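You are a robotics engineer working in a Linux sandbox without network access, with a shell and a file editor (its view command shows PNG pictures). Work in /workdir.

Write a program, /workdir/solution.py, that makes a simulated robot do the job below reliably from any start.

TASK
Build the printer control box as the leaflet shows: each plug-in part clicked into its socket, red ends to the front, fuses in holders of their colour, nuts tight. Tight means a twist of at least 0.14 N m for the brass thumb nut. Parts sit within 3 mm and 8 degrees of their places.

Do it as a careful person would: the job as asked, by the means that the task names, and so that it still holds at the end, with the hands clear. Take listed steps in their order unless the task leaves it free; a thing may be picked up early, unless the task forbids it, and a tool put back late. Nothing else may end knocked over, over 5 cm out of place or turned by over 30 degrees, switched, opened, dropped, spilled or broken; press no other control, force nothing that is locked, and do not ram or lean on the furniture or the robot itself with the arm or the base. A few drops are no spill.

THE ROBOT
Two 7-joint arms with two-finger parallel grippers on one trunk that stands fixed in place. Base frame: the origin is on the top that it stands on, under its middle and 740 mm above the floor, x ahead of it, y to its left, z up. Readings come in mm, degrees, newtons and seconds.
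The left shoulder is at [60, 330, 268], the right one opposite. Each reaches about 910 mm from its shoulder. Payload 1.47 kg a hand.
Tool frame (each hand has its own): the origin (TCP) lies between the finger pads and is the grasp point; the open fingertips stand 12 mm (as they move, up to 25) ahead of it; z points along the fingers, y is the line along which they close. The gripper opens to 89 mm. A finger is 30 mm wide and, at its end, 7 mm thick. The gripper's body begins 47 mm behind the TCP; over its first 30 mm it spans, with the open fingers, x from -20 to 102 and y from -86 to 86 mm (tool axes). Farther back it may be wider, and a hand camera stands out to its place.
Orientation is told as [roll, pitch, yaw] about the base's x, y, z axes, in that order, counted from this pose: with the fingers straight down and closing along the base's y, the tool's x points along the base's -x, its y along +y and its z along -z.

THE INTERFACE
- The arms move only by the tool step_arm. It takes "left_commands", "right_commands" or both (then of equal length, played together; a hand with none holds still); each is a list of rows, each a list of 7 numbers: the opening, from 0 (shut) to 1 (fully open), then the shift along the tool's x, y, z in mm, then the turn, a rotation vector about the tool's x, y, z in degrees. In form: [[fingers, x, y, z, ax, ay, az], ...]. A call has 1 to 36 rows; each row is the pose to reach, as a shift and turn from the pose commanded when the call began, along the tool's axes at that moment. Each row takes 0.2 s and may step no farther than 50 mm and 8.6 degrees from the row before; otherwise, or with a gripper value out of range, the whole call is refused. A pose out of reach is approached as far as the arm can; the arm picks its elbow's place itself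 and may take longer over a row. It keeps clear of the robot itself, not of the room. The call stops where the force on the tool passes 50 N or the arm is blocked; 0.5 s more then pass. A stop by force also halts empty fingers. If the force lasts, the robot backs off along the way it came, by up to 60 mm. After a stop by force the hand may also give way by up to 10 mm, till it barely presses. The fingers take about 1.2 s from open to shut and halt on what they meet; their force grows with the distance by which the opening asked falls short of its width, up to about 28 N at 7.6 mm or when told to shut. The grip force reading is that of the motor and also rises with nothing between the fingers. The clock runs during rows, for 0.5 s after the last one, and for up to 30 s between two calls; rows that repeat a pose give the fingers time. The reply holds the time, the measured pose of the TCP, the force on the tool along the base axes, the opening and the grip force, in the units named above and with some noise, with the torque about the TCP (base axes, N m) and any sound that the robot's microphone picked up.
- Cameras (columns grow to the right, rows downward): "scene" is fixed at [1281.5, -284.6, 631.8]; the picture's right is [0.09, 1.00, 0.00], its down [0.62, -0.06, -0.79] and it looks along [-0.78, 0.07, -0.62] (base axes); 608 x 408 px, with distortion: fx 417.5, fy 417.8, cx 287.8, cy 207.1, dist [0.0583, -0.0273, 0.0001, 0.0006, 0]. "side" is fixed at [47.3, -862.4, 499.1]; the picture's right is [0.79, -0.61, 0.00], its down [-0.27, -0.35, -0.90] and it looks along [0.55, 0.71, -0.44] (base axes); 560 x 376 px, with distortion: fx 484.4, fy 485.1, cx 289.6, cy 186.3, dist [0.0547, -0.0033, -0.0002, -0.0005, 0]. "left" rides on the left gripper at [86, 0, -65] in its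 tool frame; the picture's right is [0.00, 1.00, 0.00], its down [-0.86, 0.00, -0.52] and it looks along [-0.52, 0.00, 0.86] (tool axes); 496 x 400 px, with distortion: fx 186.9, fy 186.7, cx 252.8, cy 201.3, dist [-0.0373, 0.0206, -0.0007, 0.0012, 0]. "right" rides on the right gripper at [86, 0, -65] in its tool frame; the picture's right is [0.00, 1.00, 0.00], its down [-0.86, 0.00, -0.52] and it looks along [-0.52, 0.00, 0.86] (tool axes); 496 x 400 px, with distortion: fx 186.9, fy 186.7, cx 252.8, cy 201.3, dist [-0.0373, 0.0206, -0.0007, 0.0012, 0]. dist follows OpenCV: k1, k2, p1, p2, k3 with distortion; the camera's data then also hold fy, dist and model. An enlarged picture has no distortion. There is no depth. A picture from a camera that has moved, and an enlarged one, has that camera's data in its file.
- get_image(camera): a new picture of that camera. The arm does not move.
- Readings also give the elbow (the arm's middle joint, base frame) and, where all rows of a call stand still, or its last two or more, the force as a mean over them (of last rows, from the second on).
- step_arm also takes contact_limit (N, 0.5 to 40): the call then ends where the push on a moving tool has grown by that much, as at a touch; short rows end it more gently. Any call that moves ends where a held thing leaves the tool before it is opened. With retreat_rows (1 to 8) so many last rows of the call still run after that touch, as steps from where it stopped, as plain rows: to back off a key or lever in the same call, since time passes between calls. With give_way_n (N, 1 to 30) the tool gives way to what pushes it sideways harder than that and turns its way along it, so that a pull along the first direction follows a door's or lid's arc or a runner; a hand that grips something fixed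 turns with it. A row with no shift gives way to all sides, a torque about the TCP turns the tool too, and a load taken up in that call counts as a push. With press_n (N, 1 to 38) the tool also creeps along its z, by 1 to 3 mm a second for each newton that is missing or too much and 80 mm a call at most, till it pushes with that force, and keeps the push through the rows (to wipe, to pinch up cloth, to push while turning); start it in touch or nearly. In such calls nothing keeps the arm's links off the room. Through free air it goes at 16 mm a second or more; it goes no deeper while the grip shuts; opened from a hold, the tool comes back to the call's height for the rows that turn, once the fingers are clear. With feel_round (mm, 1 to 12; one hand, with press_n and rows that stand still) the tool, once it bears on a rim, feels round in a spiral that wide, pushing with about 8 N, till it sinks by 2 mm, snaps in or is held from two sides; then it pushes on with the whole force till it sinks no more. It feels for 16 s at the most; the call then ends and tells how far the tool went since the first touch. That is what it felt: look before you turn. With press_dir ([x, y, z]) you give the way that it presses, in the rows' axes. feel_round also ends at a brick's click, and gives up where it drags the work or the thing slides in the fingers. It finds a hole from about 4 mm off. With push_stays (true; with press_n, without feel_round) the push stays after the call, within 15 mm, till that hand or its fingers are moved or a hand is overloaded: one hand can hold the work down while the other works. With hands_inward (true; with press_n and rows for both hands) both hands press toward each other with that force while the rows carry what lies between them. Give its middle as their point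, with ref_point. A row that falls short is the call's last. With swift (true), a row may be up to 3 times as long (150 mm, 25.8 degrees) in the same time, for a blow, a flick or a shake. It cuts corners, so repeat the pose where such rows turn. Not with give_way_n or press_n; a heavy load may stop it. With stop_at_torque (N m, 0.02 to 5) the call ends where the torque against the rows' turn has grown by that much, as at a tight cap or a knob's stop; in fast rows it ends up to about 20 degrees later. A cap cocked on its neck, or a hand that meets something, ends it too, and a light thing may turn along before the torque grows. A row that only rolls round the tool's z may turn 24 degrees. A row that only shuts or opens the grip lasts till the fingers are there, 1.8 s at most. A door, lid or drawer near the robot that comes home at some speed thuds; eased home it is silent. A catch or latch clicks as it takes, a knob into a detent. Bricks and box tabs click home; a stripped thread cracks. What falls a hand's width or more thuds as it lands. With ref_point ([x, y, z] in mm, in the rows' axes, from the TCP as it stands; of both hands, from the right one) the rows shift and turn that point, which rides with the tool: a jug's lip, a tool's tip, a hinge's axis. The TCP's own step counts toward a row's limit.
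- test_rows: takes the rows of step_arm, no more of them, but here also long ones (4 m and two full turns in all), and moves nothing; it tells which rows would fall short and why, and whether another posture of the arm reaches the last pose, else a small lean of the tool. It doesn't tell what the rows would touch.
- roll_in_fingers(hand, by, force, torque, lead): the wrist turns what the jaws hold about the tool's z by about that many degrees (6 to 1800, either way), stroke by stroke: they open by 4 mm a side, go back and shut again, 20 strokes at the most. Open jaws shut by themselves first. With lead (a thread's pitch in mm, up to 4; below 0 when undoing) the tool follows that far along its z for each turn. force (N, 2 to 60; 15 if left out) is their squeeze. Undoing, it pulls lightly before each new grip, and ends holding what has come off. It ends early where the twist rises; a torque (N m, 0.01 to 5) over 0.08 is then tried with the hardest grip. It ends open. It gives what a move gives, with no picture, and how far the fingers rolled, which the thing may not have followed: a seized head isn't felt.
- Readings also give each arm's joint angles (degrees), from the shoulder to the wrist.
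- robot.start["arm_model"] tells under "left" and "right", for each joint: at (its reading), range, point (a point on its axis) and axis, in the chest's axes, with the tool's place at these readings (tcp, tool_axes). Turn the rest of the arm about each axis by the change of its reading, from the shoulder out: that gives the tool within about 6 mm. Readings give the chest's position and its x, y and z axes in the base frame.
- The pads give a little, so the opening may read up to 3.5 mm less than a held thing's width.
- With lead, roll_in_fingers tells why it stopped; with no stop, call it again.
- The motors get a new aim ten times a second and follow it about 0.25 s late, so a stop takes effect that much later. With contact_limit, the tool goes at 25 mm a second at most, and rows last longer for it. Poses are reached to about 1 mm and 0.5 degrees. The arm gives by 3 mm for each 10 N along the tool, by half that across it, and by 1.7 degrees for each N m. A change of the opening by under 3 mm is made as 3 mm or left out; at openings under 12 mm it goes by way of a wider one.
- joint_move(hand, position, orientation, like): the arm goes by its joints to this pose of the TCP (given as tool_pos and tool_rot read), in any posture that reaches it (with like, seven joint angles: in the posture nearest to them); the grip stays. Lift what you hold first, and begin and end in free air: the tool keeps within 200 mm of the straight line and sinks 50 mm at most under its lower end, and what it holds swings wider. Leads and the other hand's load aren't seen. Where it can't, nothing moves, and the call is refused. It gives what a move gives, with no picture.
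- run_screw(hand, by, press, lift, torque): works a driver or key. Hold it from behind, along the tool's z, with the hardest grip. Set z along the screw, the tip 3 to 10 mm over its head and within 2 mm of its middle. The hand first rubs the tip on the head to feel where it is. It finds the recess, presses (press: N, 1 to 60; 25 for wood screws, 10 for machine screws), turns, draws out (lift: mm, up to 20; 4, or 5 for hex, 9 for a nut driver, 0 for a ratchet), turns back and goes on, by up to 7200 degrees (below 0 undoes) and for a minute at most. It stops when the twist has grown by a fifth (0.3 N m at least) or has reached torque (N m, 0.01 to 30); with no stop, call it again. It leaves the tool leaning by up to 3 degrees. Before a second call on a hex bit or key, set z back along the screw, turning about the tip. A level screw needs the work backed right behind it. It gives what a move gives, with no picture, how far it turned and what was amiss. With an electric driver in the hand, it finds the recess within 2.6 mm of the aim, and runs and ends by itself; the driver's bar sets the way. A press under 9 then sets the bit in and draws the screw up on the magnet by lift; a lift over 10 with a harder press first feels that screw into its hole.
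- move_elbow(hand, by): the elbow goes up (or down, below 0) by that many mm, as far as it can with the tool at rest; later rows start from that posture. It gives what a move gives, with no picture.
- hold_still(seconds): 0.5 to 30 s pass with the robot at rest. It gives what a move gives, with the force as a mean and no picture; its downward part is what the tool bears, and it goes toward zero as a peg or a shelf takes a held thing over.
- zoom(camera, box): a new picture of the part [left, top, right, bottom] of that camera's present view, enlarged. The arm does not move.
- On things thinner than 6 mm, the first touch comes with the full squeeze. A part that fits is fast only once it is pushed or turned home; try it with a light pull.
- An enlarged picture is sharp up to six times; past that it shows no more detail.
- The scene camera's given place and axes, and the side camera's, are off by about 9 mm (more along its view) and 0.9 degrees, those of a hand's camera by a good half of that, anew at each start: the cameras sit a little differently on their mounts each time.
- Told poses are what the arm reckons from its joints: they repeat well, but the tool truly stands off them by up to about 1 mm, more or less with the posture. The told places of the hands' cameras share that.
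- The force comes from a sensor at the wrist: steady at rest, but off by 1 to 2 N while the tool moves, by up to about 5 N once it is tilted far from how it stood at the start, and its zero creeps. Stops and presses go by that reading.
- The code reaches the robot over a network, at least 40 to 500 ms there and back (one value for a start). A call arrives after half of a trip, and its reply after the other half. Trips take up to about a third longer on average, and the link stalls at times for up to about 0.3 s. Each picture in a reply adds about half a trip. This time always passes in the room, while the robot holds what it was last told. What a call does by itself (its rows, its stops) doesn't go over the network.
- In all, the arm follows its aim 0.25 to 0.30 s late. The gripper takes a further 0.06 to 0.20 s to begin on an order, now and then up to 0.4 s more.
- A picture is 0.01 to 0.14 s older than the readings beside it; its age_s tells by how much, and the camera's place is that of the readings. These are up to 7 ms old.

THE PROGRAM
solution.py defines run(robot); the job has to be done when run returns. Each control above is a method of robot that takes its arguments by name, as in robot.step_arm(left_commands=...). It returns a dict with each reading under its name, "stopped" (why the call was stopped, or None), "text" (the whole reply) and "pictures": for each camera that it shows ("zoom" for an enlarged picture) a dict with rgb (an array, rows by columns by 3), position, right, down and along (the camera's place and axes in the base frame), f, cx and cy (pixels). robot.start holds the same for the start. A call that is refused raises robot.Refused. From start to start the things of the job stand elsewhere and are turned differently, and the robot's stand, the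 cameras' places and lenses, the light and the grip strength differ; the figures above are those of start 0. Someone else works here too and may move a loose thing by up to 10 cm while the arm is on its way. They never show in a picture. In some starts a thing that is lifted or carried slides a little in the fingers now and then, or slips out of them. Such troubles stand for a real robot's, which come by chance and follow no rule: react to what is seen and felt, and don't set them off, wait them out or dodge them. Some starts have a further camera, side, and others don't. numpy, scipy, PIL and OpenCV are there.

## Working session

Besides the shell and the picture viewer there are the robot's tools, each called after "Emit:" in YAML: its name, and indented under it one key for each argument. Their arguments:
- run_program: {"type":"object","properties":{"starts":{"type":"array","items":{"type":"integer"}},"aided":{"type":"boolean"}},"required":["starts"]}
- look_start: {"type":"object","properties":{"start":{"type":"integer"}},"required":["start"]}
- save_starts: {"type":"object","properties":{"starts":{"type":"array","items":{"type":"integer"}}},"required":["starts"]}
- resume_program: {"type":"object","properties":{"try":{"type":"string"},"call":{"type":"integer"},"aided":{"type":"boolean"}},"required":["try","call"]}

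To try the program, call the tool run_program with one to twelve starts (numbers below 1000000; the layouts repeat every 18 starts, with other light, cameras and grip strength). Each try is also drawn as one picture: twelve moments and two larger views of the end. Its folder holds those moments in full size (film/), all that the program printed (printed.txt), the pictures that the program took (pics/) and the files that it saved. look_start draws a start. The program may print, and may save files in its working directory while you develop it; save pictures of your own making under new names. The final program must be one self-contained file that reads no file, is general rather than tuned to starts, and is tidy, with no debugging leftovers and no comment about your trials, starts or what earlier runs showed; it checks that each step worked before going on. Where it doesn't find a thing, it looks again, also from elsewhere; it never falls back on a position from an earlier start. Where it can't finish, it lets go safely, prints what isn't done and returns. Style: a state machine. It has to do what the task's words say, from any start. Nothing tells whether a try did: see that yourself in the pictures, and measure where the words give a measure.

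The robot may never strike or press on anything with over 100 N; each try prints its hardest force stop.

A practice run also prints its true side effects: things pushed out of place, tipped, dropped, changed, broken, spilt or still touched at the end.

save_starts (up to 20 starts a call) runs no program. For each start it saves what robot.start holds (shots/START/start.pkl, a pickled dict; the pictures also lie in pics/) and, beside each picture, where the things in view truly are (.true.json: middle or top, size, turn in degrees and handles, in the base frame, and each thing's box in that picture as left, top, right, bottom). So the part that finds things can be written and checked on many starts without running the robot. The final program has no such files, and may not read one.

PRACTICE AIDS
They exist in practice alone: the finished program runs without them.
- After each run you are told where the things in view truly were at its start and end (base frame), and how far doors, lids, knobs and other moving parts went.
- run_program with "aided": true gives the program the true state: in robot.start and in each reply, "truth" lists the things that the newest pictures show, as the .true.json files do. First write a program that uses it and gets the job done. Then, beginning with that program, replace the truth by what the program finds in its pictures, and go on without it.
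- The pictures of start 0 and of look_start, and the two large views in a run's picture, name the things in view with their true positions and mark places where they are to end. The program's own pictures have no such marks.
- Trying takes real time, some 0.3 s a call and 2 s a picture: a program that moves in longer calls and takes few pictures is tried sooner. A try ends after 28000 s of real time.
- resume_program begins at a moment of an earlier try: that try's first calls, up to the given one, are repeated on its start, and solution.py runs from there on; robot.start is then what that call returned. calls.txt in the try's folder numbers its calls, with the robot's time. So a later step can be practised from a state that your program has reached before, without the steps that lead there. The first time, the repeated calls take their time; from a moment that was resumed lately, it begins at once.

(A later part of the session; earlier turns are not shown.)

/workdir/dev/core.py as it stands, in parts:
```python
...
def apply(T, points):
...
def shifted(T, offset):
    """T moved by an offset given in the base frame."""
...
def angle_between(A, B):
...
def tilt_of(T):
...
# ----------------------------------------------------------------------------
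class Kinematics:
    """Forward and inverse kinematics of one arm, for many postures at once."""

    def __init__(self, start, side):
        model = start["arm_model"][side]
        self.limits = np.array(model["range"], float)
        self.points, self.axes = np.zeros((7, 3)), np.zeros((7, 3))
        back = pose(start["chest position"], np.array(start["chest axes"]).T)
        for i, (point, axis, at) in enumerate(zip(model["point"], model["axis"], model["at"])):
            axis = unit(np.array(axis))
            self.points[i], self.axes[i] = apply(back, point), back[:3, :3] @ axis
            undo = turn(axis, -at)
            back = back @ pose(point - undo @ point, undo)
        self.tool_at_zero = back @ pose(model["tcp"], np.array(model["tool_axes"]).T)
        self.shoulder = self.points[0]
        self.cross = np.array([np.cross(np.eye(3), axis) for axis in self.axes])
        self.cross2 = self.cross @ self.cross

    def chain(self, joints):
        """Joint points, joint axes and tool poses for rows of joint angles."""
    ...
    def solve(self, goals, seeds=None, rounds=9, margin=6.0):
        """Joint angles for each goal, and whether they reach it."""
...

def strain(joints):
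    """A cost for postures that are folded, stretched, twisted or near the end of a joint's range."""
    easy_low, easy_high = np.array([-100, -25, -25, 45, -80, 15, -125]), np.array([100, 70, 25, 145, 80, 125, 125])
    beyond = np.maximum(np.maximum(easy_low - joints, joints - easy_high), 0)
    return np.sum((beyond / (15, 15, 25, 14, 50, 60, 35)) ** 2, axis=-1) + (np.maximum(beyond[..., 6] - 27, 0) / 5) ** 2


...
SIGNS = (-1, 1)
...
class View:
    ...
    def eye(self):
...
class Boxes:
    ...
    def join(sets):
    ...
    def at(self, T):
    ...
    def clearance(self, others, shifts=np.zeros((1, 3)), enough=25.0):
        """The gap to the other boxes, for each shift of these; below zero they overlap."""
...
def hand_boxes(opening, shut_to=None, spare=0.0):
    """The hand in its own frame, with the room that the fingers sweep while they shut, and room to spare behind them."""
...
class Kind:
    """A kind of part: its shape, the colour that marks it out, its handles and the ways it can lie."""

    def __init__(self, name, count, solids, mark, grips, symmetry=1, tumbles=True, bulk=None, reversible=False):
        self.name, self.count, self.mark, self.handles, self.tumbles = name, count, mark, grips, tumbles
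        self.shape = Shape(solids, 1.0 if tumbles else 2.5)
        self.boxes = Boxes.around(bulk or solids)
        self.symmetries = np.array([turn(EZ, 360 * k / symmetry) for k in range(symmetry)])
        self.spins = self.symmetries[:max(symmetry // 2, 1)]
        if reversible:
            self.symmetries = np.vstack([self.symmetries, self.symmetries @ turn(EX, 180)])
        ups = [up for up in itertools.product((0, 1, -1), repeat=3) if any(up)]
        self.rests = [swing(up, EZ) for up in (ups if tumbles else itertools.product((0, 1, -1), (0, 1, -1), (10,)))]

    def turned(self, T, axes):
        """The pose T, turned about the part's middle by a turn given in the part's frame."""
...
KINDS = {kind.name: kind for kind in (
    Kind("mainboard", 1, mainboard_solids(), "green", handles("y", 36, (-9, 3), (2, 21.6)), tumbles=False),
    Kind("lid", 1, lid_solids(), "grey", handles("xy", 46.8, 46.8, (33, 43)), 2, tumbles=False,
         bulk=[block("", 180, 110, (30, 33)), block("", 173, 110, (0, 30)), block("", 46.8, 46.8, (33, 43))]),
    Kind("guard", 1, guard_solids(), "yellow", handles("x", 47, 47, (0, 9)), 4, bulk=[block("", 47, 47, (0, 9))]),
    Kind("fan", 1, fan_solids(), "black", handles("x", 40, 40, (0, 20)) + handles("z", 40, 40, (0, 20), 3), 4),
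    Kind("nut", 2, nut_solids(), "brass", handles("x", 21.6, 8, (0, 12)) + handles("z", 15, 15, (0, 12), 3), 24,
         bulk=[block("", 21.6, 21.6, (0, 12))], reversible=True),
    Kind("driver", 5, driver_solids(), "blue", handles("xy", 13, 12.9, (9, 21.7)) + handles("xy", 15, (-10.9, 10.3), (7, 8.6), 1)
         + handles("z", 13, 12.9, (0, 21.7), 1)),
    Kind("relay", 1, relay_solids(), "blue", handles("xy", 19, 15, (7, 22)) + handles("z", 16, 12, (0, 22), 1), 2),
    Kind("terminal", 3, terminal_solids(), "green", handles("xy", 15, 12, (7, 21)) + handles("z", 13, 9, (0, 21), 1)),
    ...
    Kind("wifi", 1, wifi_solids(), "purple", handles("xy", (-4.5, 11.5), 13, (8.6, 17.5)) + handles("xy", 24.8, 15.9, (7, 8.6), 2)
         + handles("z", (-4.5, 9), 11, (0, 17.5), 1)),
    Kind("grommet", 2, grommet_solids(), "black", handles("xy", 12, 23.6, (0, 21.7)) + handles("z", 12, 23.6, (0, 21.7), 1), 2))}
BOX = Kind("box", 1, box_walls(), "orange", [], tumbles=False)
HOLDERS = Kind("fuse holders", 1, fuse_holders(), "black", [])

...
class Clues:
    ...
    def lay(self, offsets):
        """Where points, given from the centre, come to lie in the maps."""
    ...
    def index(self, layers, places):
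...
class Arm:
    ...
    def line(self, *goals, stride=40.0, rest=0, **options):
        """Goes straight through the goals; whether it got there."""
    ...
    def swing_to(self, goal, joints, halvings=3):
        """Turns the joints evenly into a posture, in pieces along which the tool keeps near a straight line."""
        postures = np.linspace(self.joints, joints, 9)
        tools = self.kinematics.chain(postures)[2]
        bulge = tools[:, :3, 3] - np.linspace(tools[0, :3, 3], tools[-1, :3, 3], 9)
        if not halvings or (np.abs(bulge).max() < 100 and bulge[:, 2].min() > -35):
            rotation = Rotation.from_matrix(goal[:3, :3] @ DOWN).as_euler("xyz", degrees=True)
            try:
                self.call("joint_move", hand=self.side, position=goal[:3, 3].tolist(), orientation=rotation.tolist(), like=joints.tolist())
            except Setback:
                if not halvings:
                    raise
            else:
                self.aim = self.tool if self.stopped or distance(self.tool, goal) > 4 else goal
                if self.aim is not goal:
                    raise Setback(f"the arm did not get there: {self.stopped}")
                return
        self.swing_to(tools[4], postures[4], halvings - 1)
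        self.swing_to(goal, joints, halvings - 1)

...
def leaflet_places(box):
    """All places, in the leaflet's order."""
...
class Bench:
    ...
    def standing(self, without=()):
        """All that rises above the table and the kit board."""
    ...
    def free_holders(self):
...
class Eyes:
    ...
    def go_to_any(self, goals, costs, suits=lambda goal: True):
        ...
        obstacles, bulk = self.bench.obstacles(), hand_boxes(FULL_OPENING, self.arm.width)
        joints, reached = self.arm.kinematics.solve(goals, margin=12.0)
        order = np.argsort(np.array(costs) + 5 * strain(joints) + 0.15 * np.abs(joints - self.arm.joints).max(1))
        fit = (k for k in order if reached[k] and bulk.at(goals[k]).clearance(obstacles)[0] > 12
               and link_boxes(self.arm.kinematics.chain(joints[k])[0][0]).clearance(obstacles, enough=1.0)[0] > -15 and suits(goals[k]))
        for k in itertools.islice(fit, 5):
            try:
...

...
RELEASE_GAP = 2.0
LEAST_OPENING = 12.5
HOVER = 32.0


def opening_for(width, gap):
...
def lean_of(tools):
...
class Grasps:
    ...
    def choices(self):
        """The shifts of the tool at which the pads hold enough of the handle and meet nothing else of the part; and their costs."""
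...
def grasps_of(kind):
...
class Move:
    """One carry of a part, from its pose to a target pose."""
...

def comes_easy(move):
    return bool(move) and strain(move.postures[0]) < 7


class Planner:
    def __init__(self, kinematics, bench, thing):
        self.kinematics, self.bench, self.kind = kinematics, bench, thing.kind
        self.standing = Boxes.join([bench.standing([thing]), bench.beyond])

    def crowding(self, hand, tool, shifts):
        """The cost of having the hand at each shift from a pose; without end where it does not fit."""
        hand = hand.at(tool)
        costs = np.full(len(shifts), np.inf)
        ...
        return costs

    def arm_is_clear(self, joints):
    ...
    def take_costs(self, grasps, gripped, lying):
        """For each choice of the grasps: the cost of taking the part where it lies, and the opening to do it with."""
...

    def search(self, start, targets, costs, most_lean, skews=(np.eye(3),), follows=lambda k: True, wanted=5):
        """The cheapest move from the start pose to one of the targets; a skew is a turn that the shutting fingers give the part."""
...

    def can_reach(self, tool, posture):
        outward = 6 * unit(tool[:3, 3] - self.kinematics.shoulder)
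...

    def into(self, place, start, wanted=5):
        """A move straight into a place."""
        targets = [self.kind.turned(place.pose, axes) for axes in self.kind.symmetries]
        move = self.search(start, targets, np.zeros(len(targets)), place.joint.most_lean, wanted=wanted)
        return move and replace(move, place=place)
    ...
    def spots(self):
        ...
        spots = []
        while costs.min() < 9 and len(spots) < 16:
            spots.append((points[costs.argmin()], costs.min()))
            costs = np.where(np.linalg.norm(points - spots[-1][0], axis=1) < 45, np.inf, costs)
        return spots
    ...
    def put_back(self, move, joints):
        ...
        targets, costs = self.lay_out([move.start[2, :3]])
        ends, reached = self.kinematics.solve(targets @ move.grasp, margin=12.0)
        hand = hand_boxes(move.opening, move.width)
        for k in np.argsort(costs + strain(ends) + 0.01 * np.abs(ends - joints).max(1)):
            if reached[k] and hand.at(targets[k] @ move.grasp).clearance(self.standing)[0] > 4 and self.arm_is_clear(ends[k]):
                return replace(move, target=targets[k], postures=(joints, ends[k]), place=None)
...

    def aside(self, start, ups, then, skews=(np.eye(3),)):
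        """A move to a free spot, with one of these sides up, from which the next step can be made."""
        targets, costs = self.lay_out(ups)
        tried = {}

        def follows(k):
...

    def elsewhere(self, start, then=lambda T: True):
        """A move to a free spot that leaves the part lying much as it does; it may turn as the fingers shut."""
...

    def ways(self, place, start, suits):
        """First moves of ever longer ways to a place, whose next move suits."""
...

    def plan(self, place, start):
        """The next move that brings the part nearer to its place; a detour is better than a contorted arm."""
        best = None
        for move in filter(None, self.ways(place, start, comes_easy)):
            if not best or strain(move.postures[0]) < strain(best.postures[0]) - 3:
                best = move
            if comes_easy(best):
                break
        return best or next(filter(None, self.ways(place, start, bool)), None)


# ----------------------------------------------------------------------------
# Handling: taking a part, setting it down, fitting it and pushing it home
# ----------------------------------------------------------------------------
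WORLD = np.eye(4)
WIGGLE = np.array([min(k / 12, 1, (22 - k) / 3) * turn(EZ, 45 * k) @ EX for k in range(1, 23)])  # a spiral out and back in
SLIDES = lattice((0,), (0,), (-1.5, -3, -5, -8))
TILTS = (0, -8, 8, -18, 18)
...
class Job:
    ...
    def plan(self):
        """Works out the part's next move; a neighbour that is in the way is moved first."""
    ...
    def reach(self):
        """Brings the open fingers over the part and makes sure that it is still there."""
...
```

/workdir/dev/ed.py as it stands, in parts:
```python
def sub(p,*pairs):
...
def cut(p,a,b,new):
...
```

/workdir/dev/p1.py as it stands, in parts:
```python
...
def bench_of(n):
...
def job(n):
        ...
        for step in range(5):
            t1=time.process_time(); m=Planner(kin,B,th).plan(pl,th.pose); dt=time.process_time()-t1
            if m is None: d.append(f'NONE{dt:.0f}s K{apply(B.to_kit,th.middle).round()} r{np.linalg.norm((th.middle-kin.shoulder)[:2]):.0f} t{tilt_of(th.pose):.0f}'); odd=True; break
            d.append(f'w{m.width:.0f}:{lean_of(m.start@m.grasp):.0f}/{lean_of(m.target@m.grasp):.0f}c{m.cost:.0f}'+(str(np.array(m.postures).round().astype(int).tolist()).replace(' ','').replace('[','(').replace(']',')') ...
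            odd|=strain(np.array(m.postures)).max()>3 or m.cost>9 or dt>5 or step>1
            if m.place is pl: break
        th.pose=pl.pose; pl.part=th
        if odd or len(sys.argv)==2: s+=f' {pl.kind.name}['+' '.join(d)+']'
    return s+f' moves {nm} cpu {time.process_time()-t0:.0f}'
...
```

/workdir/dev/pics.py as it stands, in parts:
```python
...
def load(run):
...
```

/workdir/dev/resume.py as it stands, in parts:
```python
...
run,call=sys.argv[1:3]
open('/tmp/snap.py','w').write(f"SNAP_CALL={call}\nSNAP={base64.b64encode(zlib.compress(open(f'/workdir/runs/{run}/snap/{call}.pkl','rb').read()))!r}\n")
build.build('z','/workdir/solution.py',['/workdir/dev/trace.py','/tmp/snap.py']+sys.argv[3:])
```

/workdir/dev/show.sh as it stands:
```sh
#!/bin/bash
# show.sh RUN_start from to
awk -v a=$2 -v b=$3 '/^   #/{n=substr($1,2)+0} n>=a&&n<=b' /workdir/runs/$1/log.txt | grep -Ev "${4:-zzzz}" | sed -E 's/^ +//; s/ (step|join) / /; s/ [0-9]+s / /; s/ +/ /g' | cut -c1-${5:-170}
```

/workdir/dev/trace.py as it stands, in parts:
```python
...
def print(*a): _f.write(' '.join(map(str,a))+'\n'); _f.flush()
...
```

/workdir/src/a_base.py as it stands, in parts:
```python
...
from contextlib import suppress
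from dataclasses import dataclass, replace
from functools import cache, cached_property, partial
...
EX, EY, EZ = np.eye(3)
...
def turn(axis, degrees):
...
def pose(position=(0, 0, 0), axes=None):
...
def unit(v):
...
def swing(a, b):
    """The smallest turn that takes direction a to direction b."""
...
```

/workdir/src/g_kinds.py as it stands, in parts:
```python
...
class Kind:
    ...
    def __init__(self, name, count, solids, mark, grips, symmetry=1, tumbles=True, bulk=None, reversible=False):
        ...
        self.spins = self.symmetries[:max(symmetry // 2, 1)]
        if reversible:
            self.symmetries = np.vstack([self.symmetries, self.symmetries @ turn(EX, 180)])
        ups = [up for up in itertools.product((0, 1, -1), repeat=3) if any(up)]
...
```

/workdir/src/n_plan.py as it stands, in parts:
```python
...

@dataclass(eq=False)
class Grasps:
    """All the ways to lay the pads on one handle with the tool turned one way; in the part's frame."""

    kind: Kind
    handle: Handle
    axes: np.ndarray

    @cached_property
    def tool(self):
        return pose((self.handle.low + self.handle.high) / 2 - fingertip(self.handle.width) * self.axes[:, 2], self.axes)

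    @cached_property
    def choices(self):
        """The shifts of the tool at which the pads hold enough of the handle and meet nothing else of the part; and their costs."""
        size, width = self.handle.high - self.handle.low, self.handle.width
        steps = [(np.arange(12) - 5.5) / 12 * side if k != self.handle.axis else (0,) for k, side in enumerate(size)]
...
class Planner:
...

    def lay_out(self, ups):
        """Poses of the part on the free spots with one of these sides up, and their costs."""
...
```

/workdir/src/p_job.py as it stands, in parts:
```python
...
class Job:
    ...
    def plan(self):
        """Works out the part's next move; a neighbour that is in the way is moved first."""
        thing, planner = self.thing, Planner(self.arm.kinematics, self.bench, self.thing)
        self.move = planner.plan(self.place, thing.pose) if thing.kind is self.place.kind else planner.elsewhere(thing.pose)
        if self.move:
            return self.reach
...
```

```bash
cd /workdir && dev/show.sh 022_start5 590 601 'pic' 200 | sed 's/joint_move was refused: it found no way there; nothing moved//'; dev/show.sh 022_start1 1020 1066 '#|pic|study|REFU' 150; dev/show.sh 022_start3 1 1350 '#|pic|study|REFU|refind|insert' 80 | sed -n 1,60p | sed -E 's/err.*//; s/open[0-9]+//; s/inspect/i/; s/plan/p/; s/\.[0-9]([ )])/\1/g' | tr '\n' '|' | cut -c500-2200
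```

```text
#590 go_to_any/travel (53.9 26.3 128.9) F(0.2 0.9 0.2) w44.1 
#591 travel/swing_to (248.4 -36.0 129.5) F(0.6 0.3 -0.1) w44.1 
#592 go_to_any/travel (258.3 -39.5 105.2) F(0.5 0.5 0.1) w44.1 
#593 go_to_any/set_opening (258.4 -39.4 105.2) F(0.6 0.5 0.0) w88.5 
#595 travel/swing_to (266.2 -28.8 87.1) F(-0.3 1.2 0.3) w88.5 
inspect 0.91 (256.0 -30.9 7.5) t90 y94 err(0.3 0.1 -0.2) tt90
plan w19 open29 20/70 c13.1 -> (-28.6 -108.6 0.0) t0 y163
#597 reach/set_opening (265.9 -28.5 87.4) F(0.1 0.8 0.3) w29.2 
#598 swing_to/swing_to (109.1 6.9 163.9) F(0.4 1.4 1.8) w29.2 
REFUSED  [ 5.8 -31.9 22.7 165.8 -69.1 15.4 -13.4] [ -21. -41. 46. 170. -133. -29. -18.]
#599 swing_to/swing_to (164.7 36.3 126.1) F(0.5 1.1 1.3) w29.2 
REFUSED  [ -5.2 -35.3 31.5 168.2 -101.6 -5.2 -16.1] [ -21. -41. 46. 170. -133. -29. -18.]
#600 swing_to/swing_to (216.4 18.2 91.9) F(0.8 1.1 1.2) w29.2 
REFUSED  [ -13.2 -38.2 38.1 169.7 -116. -17. -18.8] [ -21. -41. 46. 170. -133. -29. -18.]
relay: 
== relay call 600 t 923 cpu 65
#601 swing_to/swing_to (131.5 14.1 145.2) F(0.2 1.3 1.6) w29.2 
insert True calls 9 off(-0.1 0.0 0.2)
refind True 0.74 d(-0.1 -0.0 0.3)(0.3 -0.6 0.5) (46.7 -30.4 12.5) t1 y1 err(-0.4 0.3 1.5) tt1
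== red fuse call 1029 t 1790 cpu 81
inspect 1.06 (64.0 -73.8 3.1) t90 y120 err(0.2 0.2 1.2) tt90
plan w19 open29 0/0 c4.2 -> (9.9 -108.5 2.7) t90 y-25
refind True 1.06 d(0.0 0.2 -0.1)(-0.0 0.0 0.0) (63.9 -73.7 3.1) t90 y111 err(0.1 0.4 1.2) tt90
inspect 1.02 (10.6 -109.4 3.2) t89 y4 err(0.6 0.6 1.4) tt90
plan w19 open25 69/20 c16.4 -> spare holder
red fuse: joint_move was refused: it found no way there; nothing moved
== red fuse call 1065 t 1858 cpu 86
133|i 0.98 (-331 147 8) t95 y-144 |p w13  20/75 c11 -> (21 -108 0) t0 y-80|i 0.84 (21 -109 -0) t1 y-80 |p w13  1/0 c1 -> driver 2|== driver 3 call 258 t 439 cpu 51|i 0.95 (-142 5 0) t0 y0 |p w13  0/0 c1 -> driver 3|== driver 4 call 291 t 498 cpu 52|i 1.02 (-371 -86 8) t94 y44 |p w13  34/60 c11 -> (21 -108 0) t0 y-80|i 0.72 (23 -108 -0) t5 y-78 |p w13  5/0 c1 -> driver 4|== driver 5 call 356 t 611 cpu 54|i 0.79 (-378 -6 0) t106 y174 |p w22  29/25 c9 -> (-159 -3 10) t90 y120|i 0.83 (-163 -4 13) t106 y120 |p w13  1/15 c3 -> (-158 -10 10) t90 y80|i 0.96 (-160 -11 12) t106 y80 |p w13  1/15 c3 -> (-158 -10 10) t90 y80|i 0.81 (-161 -11 13) t106 y80 |p w13  1/15 c3 -> (-158 -10 10) t90 y80|i 0.94 (-161 -10 12) t106 y80 |p w13  1/15 c3 -> (-158 -10 10) t90 y80|i 0.87 (-161 -10 12) t106 y-100 |p w13  1/15 c3 -> (-158 -10 10) t90 y-100|i 0.94 (-161 -10 12) t106 y80 |p w13  1/15 c3 -> (-158 -10 10) t90 y80|i 0.78 (-161 -9 14) t106 y-100 |p w13  1/15 c3 -> (-158 -10 10) t90 y-100|i 0.94 (-162 -10 12) t106 y79 |p w13  1/15 c3 -> (-158 -10 10) t90 y80|i 0.85 (-162 -10 13) t106 y81 |p w13  1/15 c3 -> (-158 -10 10) t90 y80|i 0.95 (-161 -10 12) t106 y81 |p w13  1/15 c3 -> (-158 -10 10) t90 y80|i 0.71 (-161 -10 13) t106 y-101 |p w13  3/15 c3 -> (-158 -10 10) t90 y-100|i 0.94 (-162 -10 12) t106 y80 |p w13  1/15 c3 -> (-158 -10 10) t90 y80|i 0.86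 (-161 -10 13) t106 y81 |p w13  1/15 c3 -> (-158 -10 10) t90 y80|i 0.94 (-161 -10 13) t106 y80 |p w13  1/15 c3 -> (-158 -10 10) t90 y80|i 0.89 (-162 -10 13) t106 y80 |p w13  1/15 c3 -> (-158 -10 10) t90 y80|i 0.77 (-161 -10 13) t105 y78 |
```

```bash
cd /workdir && dev/show.sh 022_start1 1055 1066 'pic' 200 | sed 's/joint_move was refused: it found no way there; nothing moved//'; cd dev; cat > snapl.py <<'E'
from pics import *
import core,io
def snap(run,call):
    class U(pickle.Unpickler):
        def persistent_load(s,p): return None if p[0]=='robot' else getattr(core,p[1]) if p[0]=='cls' else {**KINDS,'box':BOX,'fuse holders':HOLDERS}[p[1]]
    j=U(open(f'/workdir/runs/{run}/snap/{call}.pkl','rb')).load()
    fresh=leaflet_places(j.bench.box)
    for a,b in zip(fresh,j.bench.places): a.part=b.part
    j.place=fresh[j.bench.places.index(j.place)]; j.bench.places=fresh
    j.arm.kinematics.__dict__.setdefault('shunned',[])
    return j
def desc(m,B): return m and f'w{m.width:.0f}:{lean_of(m.start@m.grasp):.0f}/{lean_of(m.target@m.grasp):.0f} c{m.cost:.0f} '+str(np.array(m.postures).round().astype(int).tolist()).replace(' ','')+f' {m.place.name if m.place else apply(B.to_kit,m.target[:3,3]).round()} t{tilt_of(m.target):.0f}'
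E
python3 - <<'E'
from snapl import *
j=snap('022_start1',1065); m=Planner(j.arm.kinematics,j.bench,j.thing).plan(j.place,j.thing.pose); print(desc(m,j.bench)); print((j.bench.to_kit@m.start@m.grasp).round(2)); print(j.arm.kinematics.limits.tolist())
E
```

```text
#1055 travel/swing_to (-1.1 -109.8 63.5) F(-0.5 -0.4 0.6) w28.8 
#1056 go_to_any/set_opening (-1.1 -109.7 63.5) F(-0.5 -0.5 0.5) w88.8 
#1058 travel/swing_to (-0.7 -112.7 63.5) F(-0.4 -0.7 0.5) w88.8 
inspect 1.02 (10.6 -109.4 3.2) t89 y4 err(0.6 0.6 1.4) tt90
plan w19 open25 69/20 c16.4 -> spare holder
#1060 reach/set_opening (-0.7 -112.7 63.4) F(-0.4 -0.6 0.5) w24.8 
#1061 travel/swing_to (-30.9 -351.6 227.1) F(-0.4 -0.5 0.5) w24.8 
#1062 swing_to/swing_to (21.8 -265.1 89.2) F(-0.5 -0.7 0.5) w24.8 
#1063 swing_to/swing_to (24.8 -163.1 30.1) F(-0.7 -0.9 -0.3) w24.8 
#1064 swing_to/swing_to (15.1 -97.8 88.7) F(0.3 -1.0 0.5) w24.8 
REFUSED  [-80.8 31.9 76.3 156.9 17.2 -28. -27.8] [-100. 44. 107. 170. 26. -59. -51.]
#1065 swing_to/swing_to (2.5 -94.2 152.4) F(0.0 -1.1 -0.4) w24.8 
REFUSED  [-91.2 36. 91.9 163.9 20.7 -43. -37.5] [-100. 44. 107. 170. 26. -59. -51.]
red fuse: 
== red fuse call 1065 t 1858 cpu 86
#1066 go_to_any/travel (3.1 -93.8 242.0) F(-0.1 -0.7 -0.4) w24.8 
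w19:69/20 c16 [[-65,80,43,155,-19,-86,-63],[-2,57,0,58,2,85,6]] spare holder t0
[[   0.35    0.15    0.93  -22.47]
 [   0.05   -0.99    0.14 -114.35]
 [   0.94   -0.     -0.35   23.64]
 [   0.      0.      0.      1.  ]]
[[-175.0, 175.0], [-116.0, 118.0], [-175.0, 175.0], [-3.0, 181.0], [-175.0, 175.0], [-95.0, 178.0], [-175.0, 175.0]]
```

```bash
cd /workdir && PYTHONPATH=dev python3 - <<'E'
from ed import *
cut('src/n_plan.py','def comes_easy','    def crowding','''class Planner:
    def __init__(self, kinematics, bench, thing):
        self.kinematics, self.bench, self.kind = kinematics, bench, thing.kind
        self.standing = Boxes.join([bench.standing([thing]), bench.beyond])
        self.most_strain = np.inf
        self.known_releases = {}

''')
cut('src/n_plan.py','    def search(self','    def can_reach','''    def release_costs(self, grasps, target):
        """For each choice of the grasps: the cost of letting the part go at a target."""
        key, width = (grasps, target.tobytes()), grasps.handle.width
        if key not in self.known_releases:
            hand = hand_boxes(width + 2 * RELEASE_GAP, width, 6)
            self.known_releases[key] = self.crowding(hand, target @ grasps.tool, grasps.choices[0] @ target[:3, :3].T)
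        return self.known_releases[key]

    def search(self, start, targets, costs, most_lean, skews=(np.eye(3),), follows=lambda k: True, foresight=False):
        """The cheapest move from the start pose to one of the targets; a skew is a turn that the shutting fingers give the part.

        In foresight any move will do, but it has to leave the arm some slack.
        """
        targets, most_strain = np.array(targets), self.most_strain * (0.6 if foresight else 1)
        ups, group = np.unique(targets[:, 2, :3].round(2), axis=0, return_inverse=True)
        options = []
        for spin, skew in itertools.product(self.kind.spins, skews):
            T = self.kind.turned(start, start[:3, :3].T @ skew @ start[:3, :3] @ spin)
            skew = angle_between(skew, np.eye(3))
            alongs = np.array([grasps.axes[:, 2] for grasps in grasps_of(self.kind)])
            leans = np.degrees(np.arccos(np.clip(-alongs @ np.vstack([T[2, :3], ups]).T, -1, 1)))
            for grasps, (first, *later) in zip(grasps_of(self.kind), leans.tolist()):
                options += [(grasps.handle.cost + (first / 33) ** 2 + 2 * lean / most_lean + 3 * (lean / most_lean) ** 4 + skew / 5, grasps, T, up)
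                            for up, lean in enumerate(later) if first < 78 and lean <= most_lean + 1]
        if not options:
            return None
        postures, strains = self.kinematics.take_up([T @ grasps.tool for _, grasps, T, _ in options], 9.0)
        bases, moves = strains + [option[0] for option in options], []
        for index in [index for index in np.argsort(bases) if strains[index] < most_strain]:
            (_, grasps, T, up), base, posture = options[index], bases[index], postures[index]
            if len(moves) >= (1 if foresight else 5) or any(move.cost < base + 1 for move in moves):
                break
            mine, shifts = np.nonzero(group.ravel() == up)[0], grasps.choices[0]
            if not len(shifts) or all(self.release_costs(grasps, target).min() == np.inf for target in targets[mine[::len(mine) // 40 + 1]]):
                continue
            taking, openings = self.take_costs(grasps, T, start)
            if taking.min() == np.inf or not self.arm_is_clear(posture):
                continue
            ends, efforts = self.kinematics.take_up(targets[mine] @ grasps.tool, 12.0)
            extra = np.array(costs)[mine] + 0.002 * np.abs(ends - posture).max(1) + efforts
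            for k in [k for k in np.argsort(extra) if efforts[k] < most_strain]:
                target = targets[mine[k]]
                total = taking + self.release_costs(grasps, target)
                grasp = shifted(grasps.tool, shifts[total.argmin()])
                if (total.min() < np.inf and self.arm_is_clear(ends[k]) and follows(mine[k])
                        and self.can_reach(T @ grasp, posture) and self.can_reach(target @ grasp, ends[k])):
                    moves.append(Move(T, target, grasp, grasps.handle.width, openings[total.argmin()], base + extra[k] + total.min(),
                                      (posture, ends[k])))
                    break
        return min(moves, key=lambda move: move.cost, default=None)

''')
sub('src/n_plan.py','def into(self, place, start, wanted=5):','def into(self, place, start, foresight=False):','wanted=wanted)','foresight=foresight)',
'''        ends, reached = self.kinematics.solve(targets @ move.grasp, margin=12.0)
''','''        ends, strains = self.kinematics.take_up(targets @ move.grasp, 12.0)
''','np.argsort(costs + strain(ends) +','np.argsort(costs + strains +','if reached[k] and hand.at(targets[k]','if strains[k] < np.inf and hand.at(targets[k]',
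'while costs.min() < 9 and len(spots) < 16:','while costs.min() < 12 and len(spots) < 24:','axis=1) < 45, np.inf','axis=1) < 55, np.inf')
cut('src/n_plan.py','        tried = {}\n',"    def elsewhere",'''        return self.search(start, targets, costs, 76, skews, cache(lambda k: not then or then(targets[k])), foresight) if len(targets) else None

    def stood_up(self, start, then=None, foresight=False):
        """A move that leaves the part upright and within reach."""
        if "fuse" in self.kind.name:
            moves = [self.into(holder, start, foresight) for holder in self.bench.free_holders()]
            return min(filter(None, moves), key=lambda move: move.cost, default=None)
        return self.aside(start, np.unique(self.kind.symmetries[:, 2].round(), axis=0), then, foresight=foresight)

''')
sub('src/n_plan.py','def aside(self, start, ups, then, skews=(np.eye(3),)):','def aside(self, start, ups, then, skews=(np.eye(3),), foresight=False):')
cut('src/n_plan.py','    def ways(self',None,'''    def plan(self, place, start):
        """The next move that brings the part nearer to its place; a detour is better than a contorted arm."""
        def goes_in(T):
            return self.into(place, T, foresight=True)

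        def goes_on(T):
            return goes_in(T) or self.stood_up(T, foresight=True)

        for self.most_strain in STRAINS:
            move = (self.into(place, start) or self.stood_up(start, goes_in) or self.aside(start, self.kind.sides, goes_on)
                    or self.elsewhere(start, goes_on))
            if move:
                return move
        return None


''')
sub('src/n_plan.py','HOVER = 32.0\n','HOVER = 32.0\nSTRAINS = (5, 10, 40)  # what is asked of the arm, at first and at the most\n')
cut('src/b_kin.py','\n\ndef strain(',None,'''
    def take_up(self, goals, margin):
        """A posture for each goal, and its strain: how folded, stretched or twisted it is; without end where it is out of reach."""
        joints, reached = self.solve(goals, margin=margin)
        beyond = np.maximum(np.maximum(EASY_ANGLES[0] - joints, joints - EASY_ANGLES[1]), 0)
        strains = np.sum((beyond / (15, 15, 25, 14, 50, 60, 35)) ** 2, axis=1) + (np.maximum(beyond[:, 6] - 27, 0) / 5) ** 2
        for posture in self.shunned:
            strains += 6 * (np.abs(joints - posture).max(1) < 25)
        return joints, np.where(reached, strains, np.inf)


''')
sub('src/b_kin.py','class Kinematics:','EASY_ANGLES = np.array([(-100, -25, -25, 45, -80, 15, -125), (100, 70, 25, 145, 80, 125, 125)])\n\n\nclass Kinematics:',
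'        self.cross2 = self.cross @ self.cross\n','        self.cross2 = self.cross @ self.cross\n        self.shunned = []  # postures in which something has lately gone wrong\n')
sub('src/m_eyes.py','joints, reached = self.arm.kinematics.solve(goals, margin=12.0)','joints, strains = self.arm.kinematics.take_up(goals, 12.0)','5 * strain(joints)','5 * strains','if reached[k] and bulk','if strains[k] < np.inf and bulk')
sub('src/g_kinds.py','reversible=False):','reversible=False, sides="xy"):',
'        ups = [up for','''        self.sides = [sign * np.eye(3)["xy".index(axis)] for axis in sides * tumbles for sign in SIGNS]  # on which it lies steadily
        ups = [up for''','(0, 21.7), 1)),\n    Kind("relay"','(0, 21.7), 1), sides="x"),\n    Kind("relay"','(0, 17.5), 1)),','(0, 17.5), 1), sides="y"),','reversible=True)','reversible=True, sides="")')
sub('src/j_arm.py','''                if not halvings:
                    raise
''','''                if not halvings:
                    if not self.line(goal, stride=20):
                        raise
                    return
''')
E
grep -n "strain(" src/*.py dev/*.py | grep -v core.py; cat >> dev/data.py <<'E'
def strain(j):
    b=np.maximum(np.maximum(EASY_ANGLES[0]-j,j-EASY_ANGLES[1]),0); return np.sum((b/(15,15,25,14,50,60,35))**2,-1)+(np.maximum(b[...,6]-27,0)/5)**2
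E
python3 dev/build.py dev/trace.py && cd dev && sed -i "s/odd|=strain(np.array(m.postures)).max()>3 or m.cost>9 or dt>5 or step>1/odd|=strain(np.array(m.postures)).max()>3 or m.cost>16 or dt>5 or step>2 or ('fuse' in pl.name and step)/; s/ or len(sys.argv)==2//" p1.py && OMP_NUM_THREADS=1 python3 p1.py | cut -c1-700
```

```text
dev/d2.py:11:    t=time.time(); j,ok=kin.solve(G,rounds=rounds); print(rounds,ok.mean(),time.time()-t,np.percentile(np.abs(j[ok,2]),[50,90,99]),np.percentile(strain(j[ok]),[50,75,90,99]))
dev/p1.py:16:            d.append(f'w{m.width:.0f}:{lean_of(m.start@m.grasp):.0f}/{lean_of(m.target@m.grasp):.0f}c{m.cost:.0f}'+(str(np.array(m.postures).round().astype(int).tolist()).replace(' ','').replace('[','(').replace(']',')') if strain(np.array(m.postures)).max()>3 else '')+(f'({dt:.0f}s)' if dt>5 else '')); th.pose=m.target; nm+=1
dev/p1.py:17:            odd|=strain(np.array(m.postures)).max()>3 or m.cost>9 or dt>5 or step>1
dev/p2.py:15:        print(f'w{g.handle.width:.0f} lean {lean:.0f} q',q[0].round().astype(int),f'floor {fl.max():.1f} room {st[fl>=min(.6,fl.max())].max():.1f} take {P.take_costs(g,T,0)[0].min():.1f} arm',P.arm_is_clear(q[0]),'reach',P.can_reach(tool,q[0]),f'strain {strain(q[0]):.1f}')
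Still running in the background as job /tmp/bash_jobs.1000/1756d48c6699 (pid 6933).
```

```bash
kill -- -$(cat /tmp/bash_jobs.1000/1756d48c6699/pid); cd /workdir/dev; OMP_NUM_THREADS=1 timeout 200 python3 -u p1.py 0 1 3 4 2>&1 | cut -c1-700
```

```text
L0: relay[w22:41/40c8(29s) w15:25/65c6 w19:0/0c1] terminal[w15:29/60c11((-6,-13,0,171,82,23,52),(-20,57,0,74,42,95,-145)) w12:5/5c5] moves 33 cpu 41
L1: wifi[w25:25/25c8 w25:15/75c13 w16:15/75c12 w16:0/0c2] terminal[w15:28/65c13((52,-15,16,172,128,9,48),(-28,58,0,77,53,90,-141)) w15:0/0c2] terminal[w15:17/75c10 w12:5/5c8((-5,34,0,101,-1,50,-4),(7,11,0,137,-3,27,-162))] red fuse[w19:1/0c5 w19:70/20c13 w6:0/0c2] moves 37 cpu 17
```

```bash
cd /workdir && PYTHONPATH=dev python3 - <<'E'
from ed import *
cut('src/n_plan.py','    def release_costs','    def can_reach','''    def release_costs(self, grasps, target):
        """For each choice of the grasps: the cost of letting the part go at a target."""
        hand = hand_boxes(grasps.handle.width + 2 * RELEASE_GAP, grasps.handle.width, 6)
        return self.crowding(hand, target @ grasps.tool, grasps.choices[0] @ target[:3, :3].T)

    def endings(self, goal, grasps, most_strain):
        """The targets of a goal to which the arm can bring the part with these grasps: each one's index, posture and cost."""
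        if grasps not in goal.known:
            samples = goal.targets[::len(goal.targets) // 25 + 1]
            fits = len(grasps.choices[0]) and any(self.release_costs(grasps, target).min() < np.inf for target in samples)
            goal.known[grasps] = self.kinematics.take_up(goal.targets @ grasps.tool, 12.0) if fits else (None, goal.costs + np.inf)
        postures, strains = goal.known[grasps]
        return [(k, postures[k], strains[k] + goal.costs[k]) for k in np.nonzero(strains < most_strain)[0]]

    def search(self, start, goals, skews=(np.eye(3),), foresight=False):
        """The cheapest move from the start pose to one of the goals; a skew is a turn that the shutting fingers give the part.

        In foresight any move will do, but it has to leave the arm some slack.
        """
        most_strain, options = self.most_strain * (0.6 if foresight else 1), []
        alongs = np.array([grasps.axes[:, 2] for grasps in grasps_of(self.kind)])
        for spin, skew, goal in itertools.product(self.kind.spins, skews, goals):
            T = self.kind.turned(start, start[:3, :3].T @ skew @ start[:3, :3] @ spin)
            first, last = np.degrees(np.arccos(np.clip(-np.array([T[2, :3], goal.targets[0, 2, :3]]) @ alongs.T, -1, 1)))
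            costs = (first / 33) ** 2 + 2 * last / goal.most_lean + 3 * (last / goal.most_lean) ** 4 + angle_between(skew, np.eye(3)) / 5
            options += [(costs[k], grasps_of(self.kind)[k], T, goal) for k in np.nonzero((first < 78) & (last <= goal.most_lean + 1))[0]]
        options = [option for option in options if not foresight or self.endings(option[3], option[1], most_strain)]
        if not options:
            return None
        postures, strains = self.kinematics.take_up([T @ grasps.tool for _, grasps, T, _ in options], 9.0)
        bases, moves = strains + [cost + grasps.handle.cost for cost, grasps, *_ in options], []
        for index in [index for index in np.argsort(bases) if strains[index] < most_strain]:
            (_, grasps, T, goal), base, posture = options[index], bases[index], postures[index]
            if len(moves) >= (1 if foresight else 5) or any(move.cost < base + 1 for move in moves):
                break
            endings = sorted((cost + 0.002 * np.abs(end - posture).max(), k, end) for k, end, cost in self.endings(goal, grasps, most_strain))
            if not endings or not self.arm_is_clear(posture):
                continue
            taking, openings = self.take_costs(grasps, T, start)
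            for cost, k, end in itertools.islice((ending for ending in endings if taking.min() < np.inf and goal.suits(ending[1])), 25):
                target = goal.targets[k]
                total = taking + self.release_costs(grasps, target)
                grasp = shifted(grasps.tool, grasps.choices[0][total.argmin()])
                if total.min() < np.inf and self.arm_is_clear(end) and self.can_reach(T @ grasp, posture) and self.can_reach(target @ grasp, end):
                    moves.append(Move(T, target, grasp, grasps.handle.width, openings[total.argmin()], base + cost + total.min(),
                                      (posture, end), goal.place))
                    break
        return min(moves, key=lambda move: move.cost, default=None)

''')
cut('src/n_plan.py','    def into(self','    @cached_property\n    def spots','''    def fitted(self, place):
        targets = np.array([self.kind.turned(place.pose, axes) for axes in self.kind.symmetries])
        return [Goal(group, np.zeros(len(group)), place.joint.most_lean, place) for group in np.split(targets, len(self.kind.tops))]

''')
cut('src/n_plan.py','    def lay_out',None,'''    def laid_down(self, ups, then=()):
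        """For each of these sides, the goal of lying on a free spot with it up, so that one of the later goals is a move away."""
        goals = []
        for up in ups if self.spots else ():
            targets, costs = [], []
            for (spot, cost), yaw in itertools.product(self.spots, range(0, 360, 20)):
                axes = turn(EZ, yaw) @ swing(up, EZ)
                heights = self.kind.shape.hull @ axes[2]
                targets.append(pose(spot - axes @ self.kind.shape.middle * (1, 1, 0) - heights.min() * EZ, axes))
                costs.append(cost + 0.5 * axes[:, 2] @ unit((spot - self.kinematics.shoulder) * (1, 1, 0)))
            goals.append(Goal(np.array(targets), np.array(costs) - min(costs)))
            if then:
                goals[-1].suits = cache(partial(self.leads_to, then, targets))
        return goals

    def leads_to(self, goals, starts, k):
        return self.search(starts[k], goals, foresight=True)

    def put_back(self, move, joints):
        """The move, ended on a free spot instead, with the part lying as it lay."""
        hand = hand_boxes(move.opening, move.width)
        for goal in self.laid_down([move.start[2, :3]]):
            ends, strains = self.kinematics.take_up(goal.targets @ move.grasp, 12.0)
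            for k in np.argsort(goal.costs + strains + 0.01 * np.abs(ends - joints).max(1)):
                if strains[k] < np.inf and hand.at(goal.targets[k] @ move.grasp).clearance(self.standing)[0] > 4 and self.arm_is_clear(ends[k]):
                    return replace(move, target=goal.targets[k], postures=(joints, ends[k]), place=None)
        return replace(move, target=move.start, postures=move.postures[::-1], place=None)

    def elsewhere(self, start, then=()):
        """A move to a free spot that leaves the part lying much as it does; it may turn as the fingers shut."""
        ups = sorted([*np.eye(3), *-np.eye(3)], key=lambda up: -up @ start[2, :3])
        for up in [up for up in ups if up @ start[2, :3] > 0.5]:
            skews = [turn(EZ, yaw) @ swing(start[:3, :3] @ up, EZ) for yaw in (0, -12, 12, -24, 24, -36, 36)]
            move = self.search(start, self.laid_down([up], () if up[2] < 0 else then), [np.eye(3)] + skews)
            if move:
                return move
        return None

    def plan(self, place, start):
        """The next move that brings the part nearer to its place; a detour is better than a contorted arm."""
        fitted = self.fitted(place)
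        if "fuse" in self.kind.name:
            upright = ready = [goal for holder in self.bench.free_holders() for goal in self.fitted(holder)]
        else:
            upright, ready = self.laid_down(self.kind.tops), self.laid_down(self.kind.tops, fitted)
        on_its_side = self.laid_down(self.kind.sides, fitted + upright)
        return (self.search(start, fitted) or self.search(start, ready) or self.search(start, on_its_side)
                or self.elsewhere(start, fitted + upright))


''')
sub('src/n_plan.py','''class Planner:
    def __init__(self, kinematics, bench, thing):
        self.kinematics, self.bench, self.kind = kinematics, bench, thing.kind
''','''@dataclass
class Goal:
    """Poses, all with the same side up, in which a move may leave a part."""

    targets: np.ndarray
    costs: np.ndarray
    most_lean: float = 76.0
    place: object = None
    suits: object = field(default=lambda k: True)
    known: dict = field(default_factory=dict)  # postures and strains, by grasps


class Planner:
    def __init__(self, kinematics, bench, thing, most_strain=STRAINS[-1]):
        self.kinematics, self.bench, self.kind, self.most_strain = kinematics, bench, thing.kind, most_strain
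''','''        self.most_strain = np.inf
        self.known_releases = {}
''','','''; a detour is better than a contorted arm."""
        fitted = self.fitted(place)
''','''."""
        fitted = self.fitted(place)
        move = self.search(start, fitted)
        if move:
            return move
''','''        return (self.search(start, fitted) or self.search(start, ready) or self.search(start, on_its_side)
                or self.elsewhere(start, fitted + upright))
''','''        return self.search(start, ready) or self.search(start, on_its_side) or self.elsewhere(start, fitted + upright)


def next_move(kinematics, bench, thing, place):
    """A part's next move toward a place, or out of the way if it is not for that place; a detour is better than a contorted arm."""
    planners = (Planner(kinematics, bench, thing, most_strain) for most_strain in STRAINS)
    moves = (planner.plan(place, thing.pose) if thing.kind is place.kind else planner.elsewhere(thing.pose) for planner in planners)
    return next(filter(None, moves), None)
''')
sub('src/g_kinds.py','        if reversible:\n','        self.tops = [EZ, -EZ][:1 + reversible]\n        if reversible:\n')
sub('src/p_job.py','''        thing, planner = self.thing, Planner(self.arm.kinematics, self.bench, self.thing)
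        self.move = planner.plan(self.place, thing.pose) if thing.kind is self.place.kind else planner.elsewhere(thing.pose)
''','''        thing = self.thing
        self.move = next_move(self.arm.kinematics, self.bench, thing, self.place)
''')
sub('dev/p1.py','Planner(kin,B,th).plan(pl,th.pose)','next_move(kin,B,th,pl)')
E
head -22 src/a_base.py; sed -i 's/from dataclasses import dataclass, replace/from dataclasses import dataclass, field, replace/' src/a_base.py;  python3 dev/build.py dev/trace.py; cd dev;  OMP_NUM_THREADS=1 timeout 200 python3 -u p1.py 0 1 3 4 2>&1 | cut -c1-700
```

```text
import itertools
import re
from collections import Counter
from contextlib import suppress
from dataclasses import dataclass, replace
from functools import cache, cached_property, partial

import cv2
import numpy as np
from scipy import ndimage
from scipy.linalg import block_diag
from scipy.optimize import least_squares
from scipy.spatial import ConvexHull
from scipy.spatial.transform import Rotation

# ----------------------------------------------------------------------------
# Poses: 4 x 4 matrices, millimetres and degrees
# ----------------------------------------------------------------------------
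EX, EY, EZ = np.eye(3)
DOWN = np.diag([-1.0, 1.0, -1.0])  # the tool's axes at roll = pitch = yaw = 0


L0: relay[w22:41/40c8(7s) w15:25/65c6 w19:0/0c1] terminal[w15:29/60c11((-6,-13,0,171,82,23,52),(-20,57,0,74,42,95,-145)) w12:5/5c5] moves 33 cpu 28
L1: wifi[w25:25/25c8(6s) w25:20/70c15(11s) w16:15/75c12 w16:0/0c2] terminal[w15:28/65c13((52,-15,16,172,128,9,48),(-28,58,0,77,53,90,-141)) w15:0/0c2] terminal[w15:17/75c10 w12:5/5c8((-5,34,0,101,-1,50,-4),(7,11,0,137,-3,27,-162))] red fuse[w19:1/0c5 w19:70/20c13 w6:0/0c2] moves 37 cpu 43
```

```bash
cd /workdir/dev; cat > p3.py <<'E'
from p1 import *
import cProfile,pstats,signal
n=int(sys.argv[1]); B,kin=bench_of(n)
S=Planner.search; cnt=[0,0]
def search(s,start,goals,skews=(np.eye(3),),foresight=False):
    t=time.process_time(); c=cnt[0]; h=cnt[1]; r=S(s,start,goals,skews,foresight); cnt[0]+=foresight; cnt[1]+=foresight and bool(r)
    if not foresight and time.process_time()-t>3: print(s.kind.name,s.most_strain,'goals',len(goals),goals[0].targets[0,2,:3].round(),'skews',len(skews),f'{time.process_time()-t:.0f}s fore',cnt[0]-c,'ok',cnt[1]-h,bool(r),flush=True)
    return r
Planner.search=search
def stop(*a): raise KeyboardInterrupt
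signal.signal(signal.SIGALRM,stop); signal.alarm(100)
pr=cProfile.Profile(); pr.enable()
try: print(job(n))
except KeyboardInterrupt: pass
pr.disable()
st=pstats.Stats(pr).stats
for k,v in sorted(st.items(),key=lambda kv:-kv[1][3])[5:18]: print(k[2],v[1],round(v[3],1),end='; ')
E
export OMP_NUM_THREADS=1; python3 p3.py 3 > /tmp/a & python3 p3.py 1 > /tmp/b; wait; cut -c1-600 /tmp/a /tmp/b
```

```text
driver 5 goals 2 [-1.  0.  0.] skews 1 4s fore 33 ok 28 False
relay 5 goals 4 [-1.  0.  0.] skews 1 3s fore 28 ok 25 True
wifi 5 goals 1 [0. 0. 1.] skews 8 7s fore 30 ok 30 True
red fuse 5 goals 4 [-1.  0.  0.] skews 1 37s fore 416 ok 0 False
search 1114 96.9; search 1114 96.9; <genexpr> 16190 81.7; leads_to 1065 81.6; take_costs 12412 49.8; clearance 117315 46.2; elsewhere 3 34.8; crowding 49142 31.4; endings 66568 24.4; hand_boxes 62273 19.4; solve 2949 19.2; take_up 2009 18.3; release_costs 11906 15.1; 
wifi 5 goals 2 [ 0. -1.  0.] skews 1 7s fore 65 ok 50 False
wifi 5 goals 2 [ 0. -1.  0.] skews 1 13s fore 104 ok 80 True
L1: wifi[w25:25/25c8(8s) w25:20/70c15(13s) w16:15/75c12 w16:0/0c2] terminal[w15:28/65c13((52,-15,16,172,128,9,48),(-28,58,0,77,53,90,-141)) w15:0/0c2] terminal[w15:17/75c10 w12:5/5c8((-5,34,0,101,-1,50,-4),(7,11,0,137,-3,27,-162))] red fuse[w19:1/0c5 w19:70/20c13 w6:0/0c2] moves 37 cpu 48
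search 480 44.6; search 480 44.6; <genexpr> 6010 30.5; leads_to 418 30.4; endings 21971 21.2; clearance 40137 16.2; solve 2261 14.8; take_up 1272 13.9; crowding 18658 12.4; release_costs 9877 11.5; take_costs 2927 11.3; hand_boxes 22067 7.1; <built-in method builtins.any> 28959 6.9; 
```

```bash
cd /workdir && grep -n -A22 "^def hand_boxes" src/g_boxes.py; grep -n -A24 "def clearance" src/g_boxes.py; grep -A5 "^def fuse_holders" src/d_models.py
```

```text
74:def hand_boxes(opening, shut_to=None, spare=0.0):
75-    """The hand in its own frame, with the room that the fingers sweep while they shut, and room to spare behind them."""
76-    shut_to = opening if shut_to is None else shut_to
77-    tip, inner, outer = max(fingertip(opening), fingertip(shut_to)), shut_to / 2, opening / 2
78-    solids = [block("", 46, 110, (-77, -44)), block("", 82, 136, (-150, -74)), block("", (20, 104), 60, (-130, -52)),
79-              block("", (60, 120), 60, (-115, -72)), block("", 96, 96, (-295, -150))]
80-    for sign in SIGNS:
81-        for width, thick, zs in ((2 * PAD_HALF_WIDTH, 7.2, (tip - 3, tip)), (32, 8.2, (tip - 17, tip - 3)), (32, 10.5, (tip - 42, tip - 17)),
82-                                 (20, 18, (tip - 42, tip - 17)), (34, 35, (tip - 62, tip - 42)), (34, 43, (-95, tip - 58))):
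83-            solids.append(block("", width, sorted((sign * inner, sign * (outer + thick))), zs))
84-    boxes = Boxes.around(solids)
85-    return boxes.grown(spare * ramp(tip - boxes.centres[:, 2:], 35, 85))
86-
87-
88-def link_boxes(points):
89-    """The elbow, the forearm and the wrist, from the arm's joint points."""
90-    sets = []
91-    for a, b, radius in ((points[2], points[3], 70), (points[3], points[4], 52), (points[4], points[4] + (points[6] - points[4]) / 3, 50)):
92-        bar = Boxes.around([block("", 2 * radius, 2 * radius, (-radius, np.linalg.norm(b - a) + radius))])
93-        sets.append(bar.at(pose(a, swing(EZ, b - a))))
94-    return Boxes.join(sets)
95-
96-
47:    def clearance(self, others, shifts=np.zeros((1, 3)), enough=25.0):
48-        """The gap to the other boxes, for each shift of these; below zero they overlap."""
49-        sweep = np.linalg.norm(self.halves, axis=1) + np.linalg.norm(shifts, axis=1).max() + enough
50-        i, j = np.nonzero(others.distances(self.centres) < sweep[:, None])
51-        A, B = self.axes[i].transpose(0, 2, 1), others.axes[j].transpose(0, 2, 1)
52-        skew = np.cross(A[:, :, None], B[:, None]).reshape(-1, 9, 3)
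53-        length = np.linalg.norm(skew, axis=2, keepdims=True)
54-        lines = np.concatenate([A, B, np.where(length > 1e-3, skew / np.maximum(length, 1e-3), A[:, :1])], 1)
55-        spans = (np.abs(lines @ self.axes[i]) @ self.halves[i, :, None] + np.abs(lines @ others.axes[j]) @ others.halves[j, :, None])
56-        apart = lines @ (self.centres[i] - others.centres[j])[:, :, None]
57-        near = (np.abs(apart) - spans).max((1, 2), initial=-np.inf) < np.linalg.norm(shifts, axis=1).max() + enough
58-        return (np.abs(apart[near] + lines[near] @ shifts.T) - spans[near]).max(1).min(0, initial=enough)
59-
60-
61-# ----------------------------------------------------------------------------
62-# The hand's and the arm's bulk
63-# ----------------------------------------------------------------------------
64-FULL_OPENING = 89.0
65-PAD_HALF_WIDTH = 15.0
66-CAMERA_MOUNT = pose([86, 0, -65], np.array([[0, 1, 0], [-0.856, 0, -0.517], [-0.517, 0, 0.856]]).T)
67-
68-
69-def fingertip(opening):
70-    """How far the fingertips stand ahead of the TCP; they swing on 55 mm links."""
71-    return np.sqrt(55**2 - ((opening - 18) / 2) ** 2) - 29.8
def fuse_holders():
    return [wall for at in FUSE_HOLDERS for wall in collar("black", at, (4, 15.4), 3, (0, 5.5), 0.8)]


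def box_bosses():
    return ([rod("orange", at, 4.5, (4, 10)) for at in PINS + [(20, 0), (-20, 0), (62, 41)]]
```

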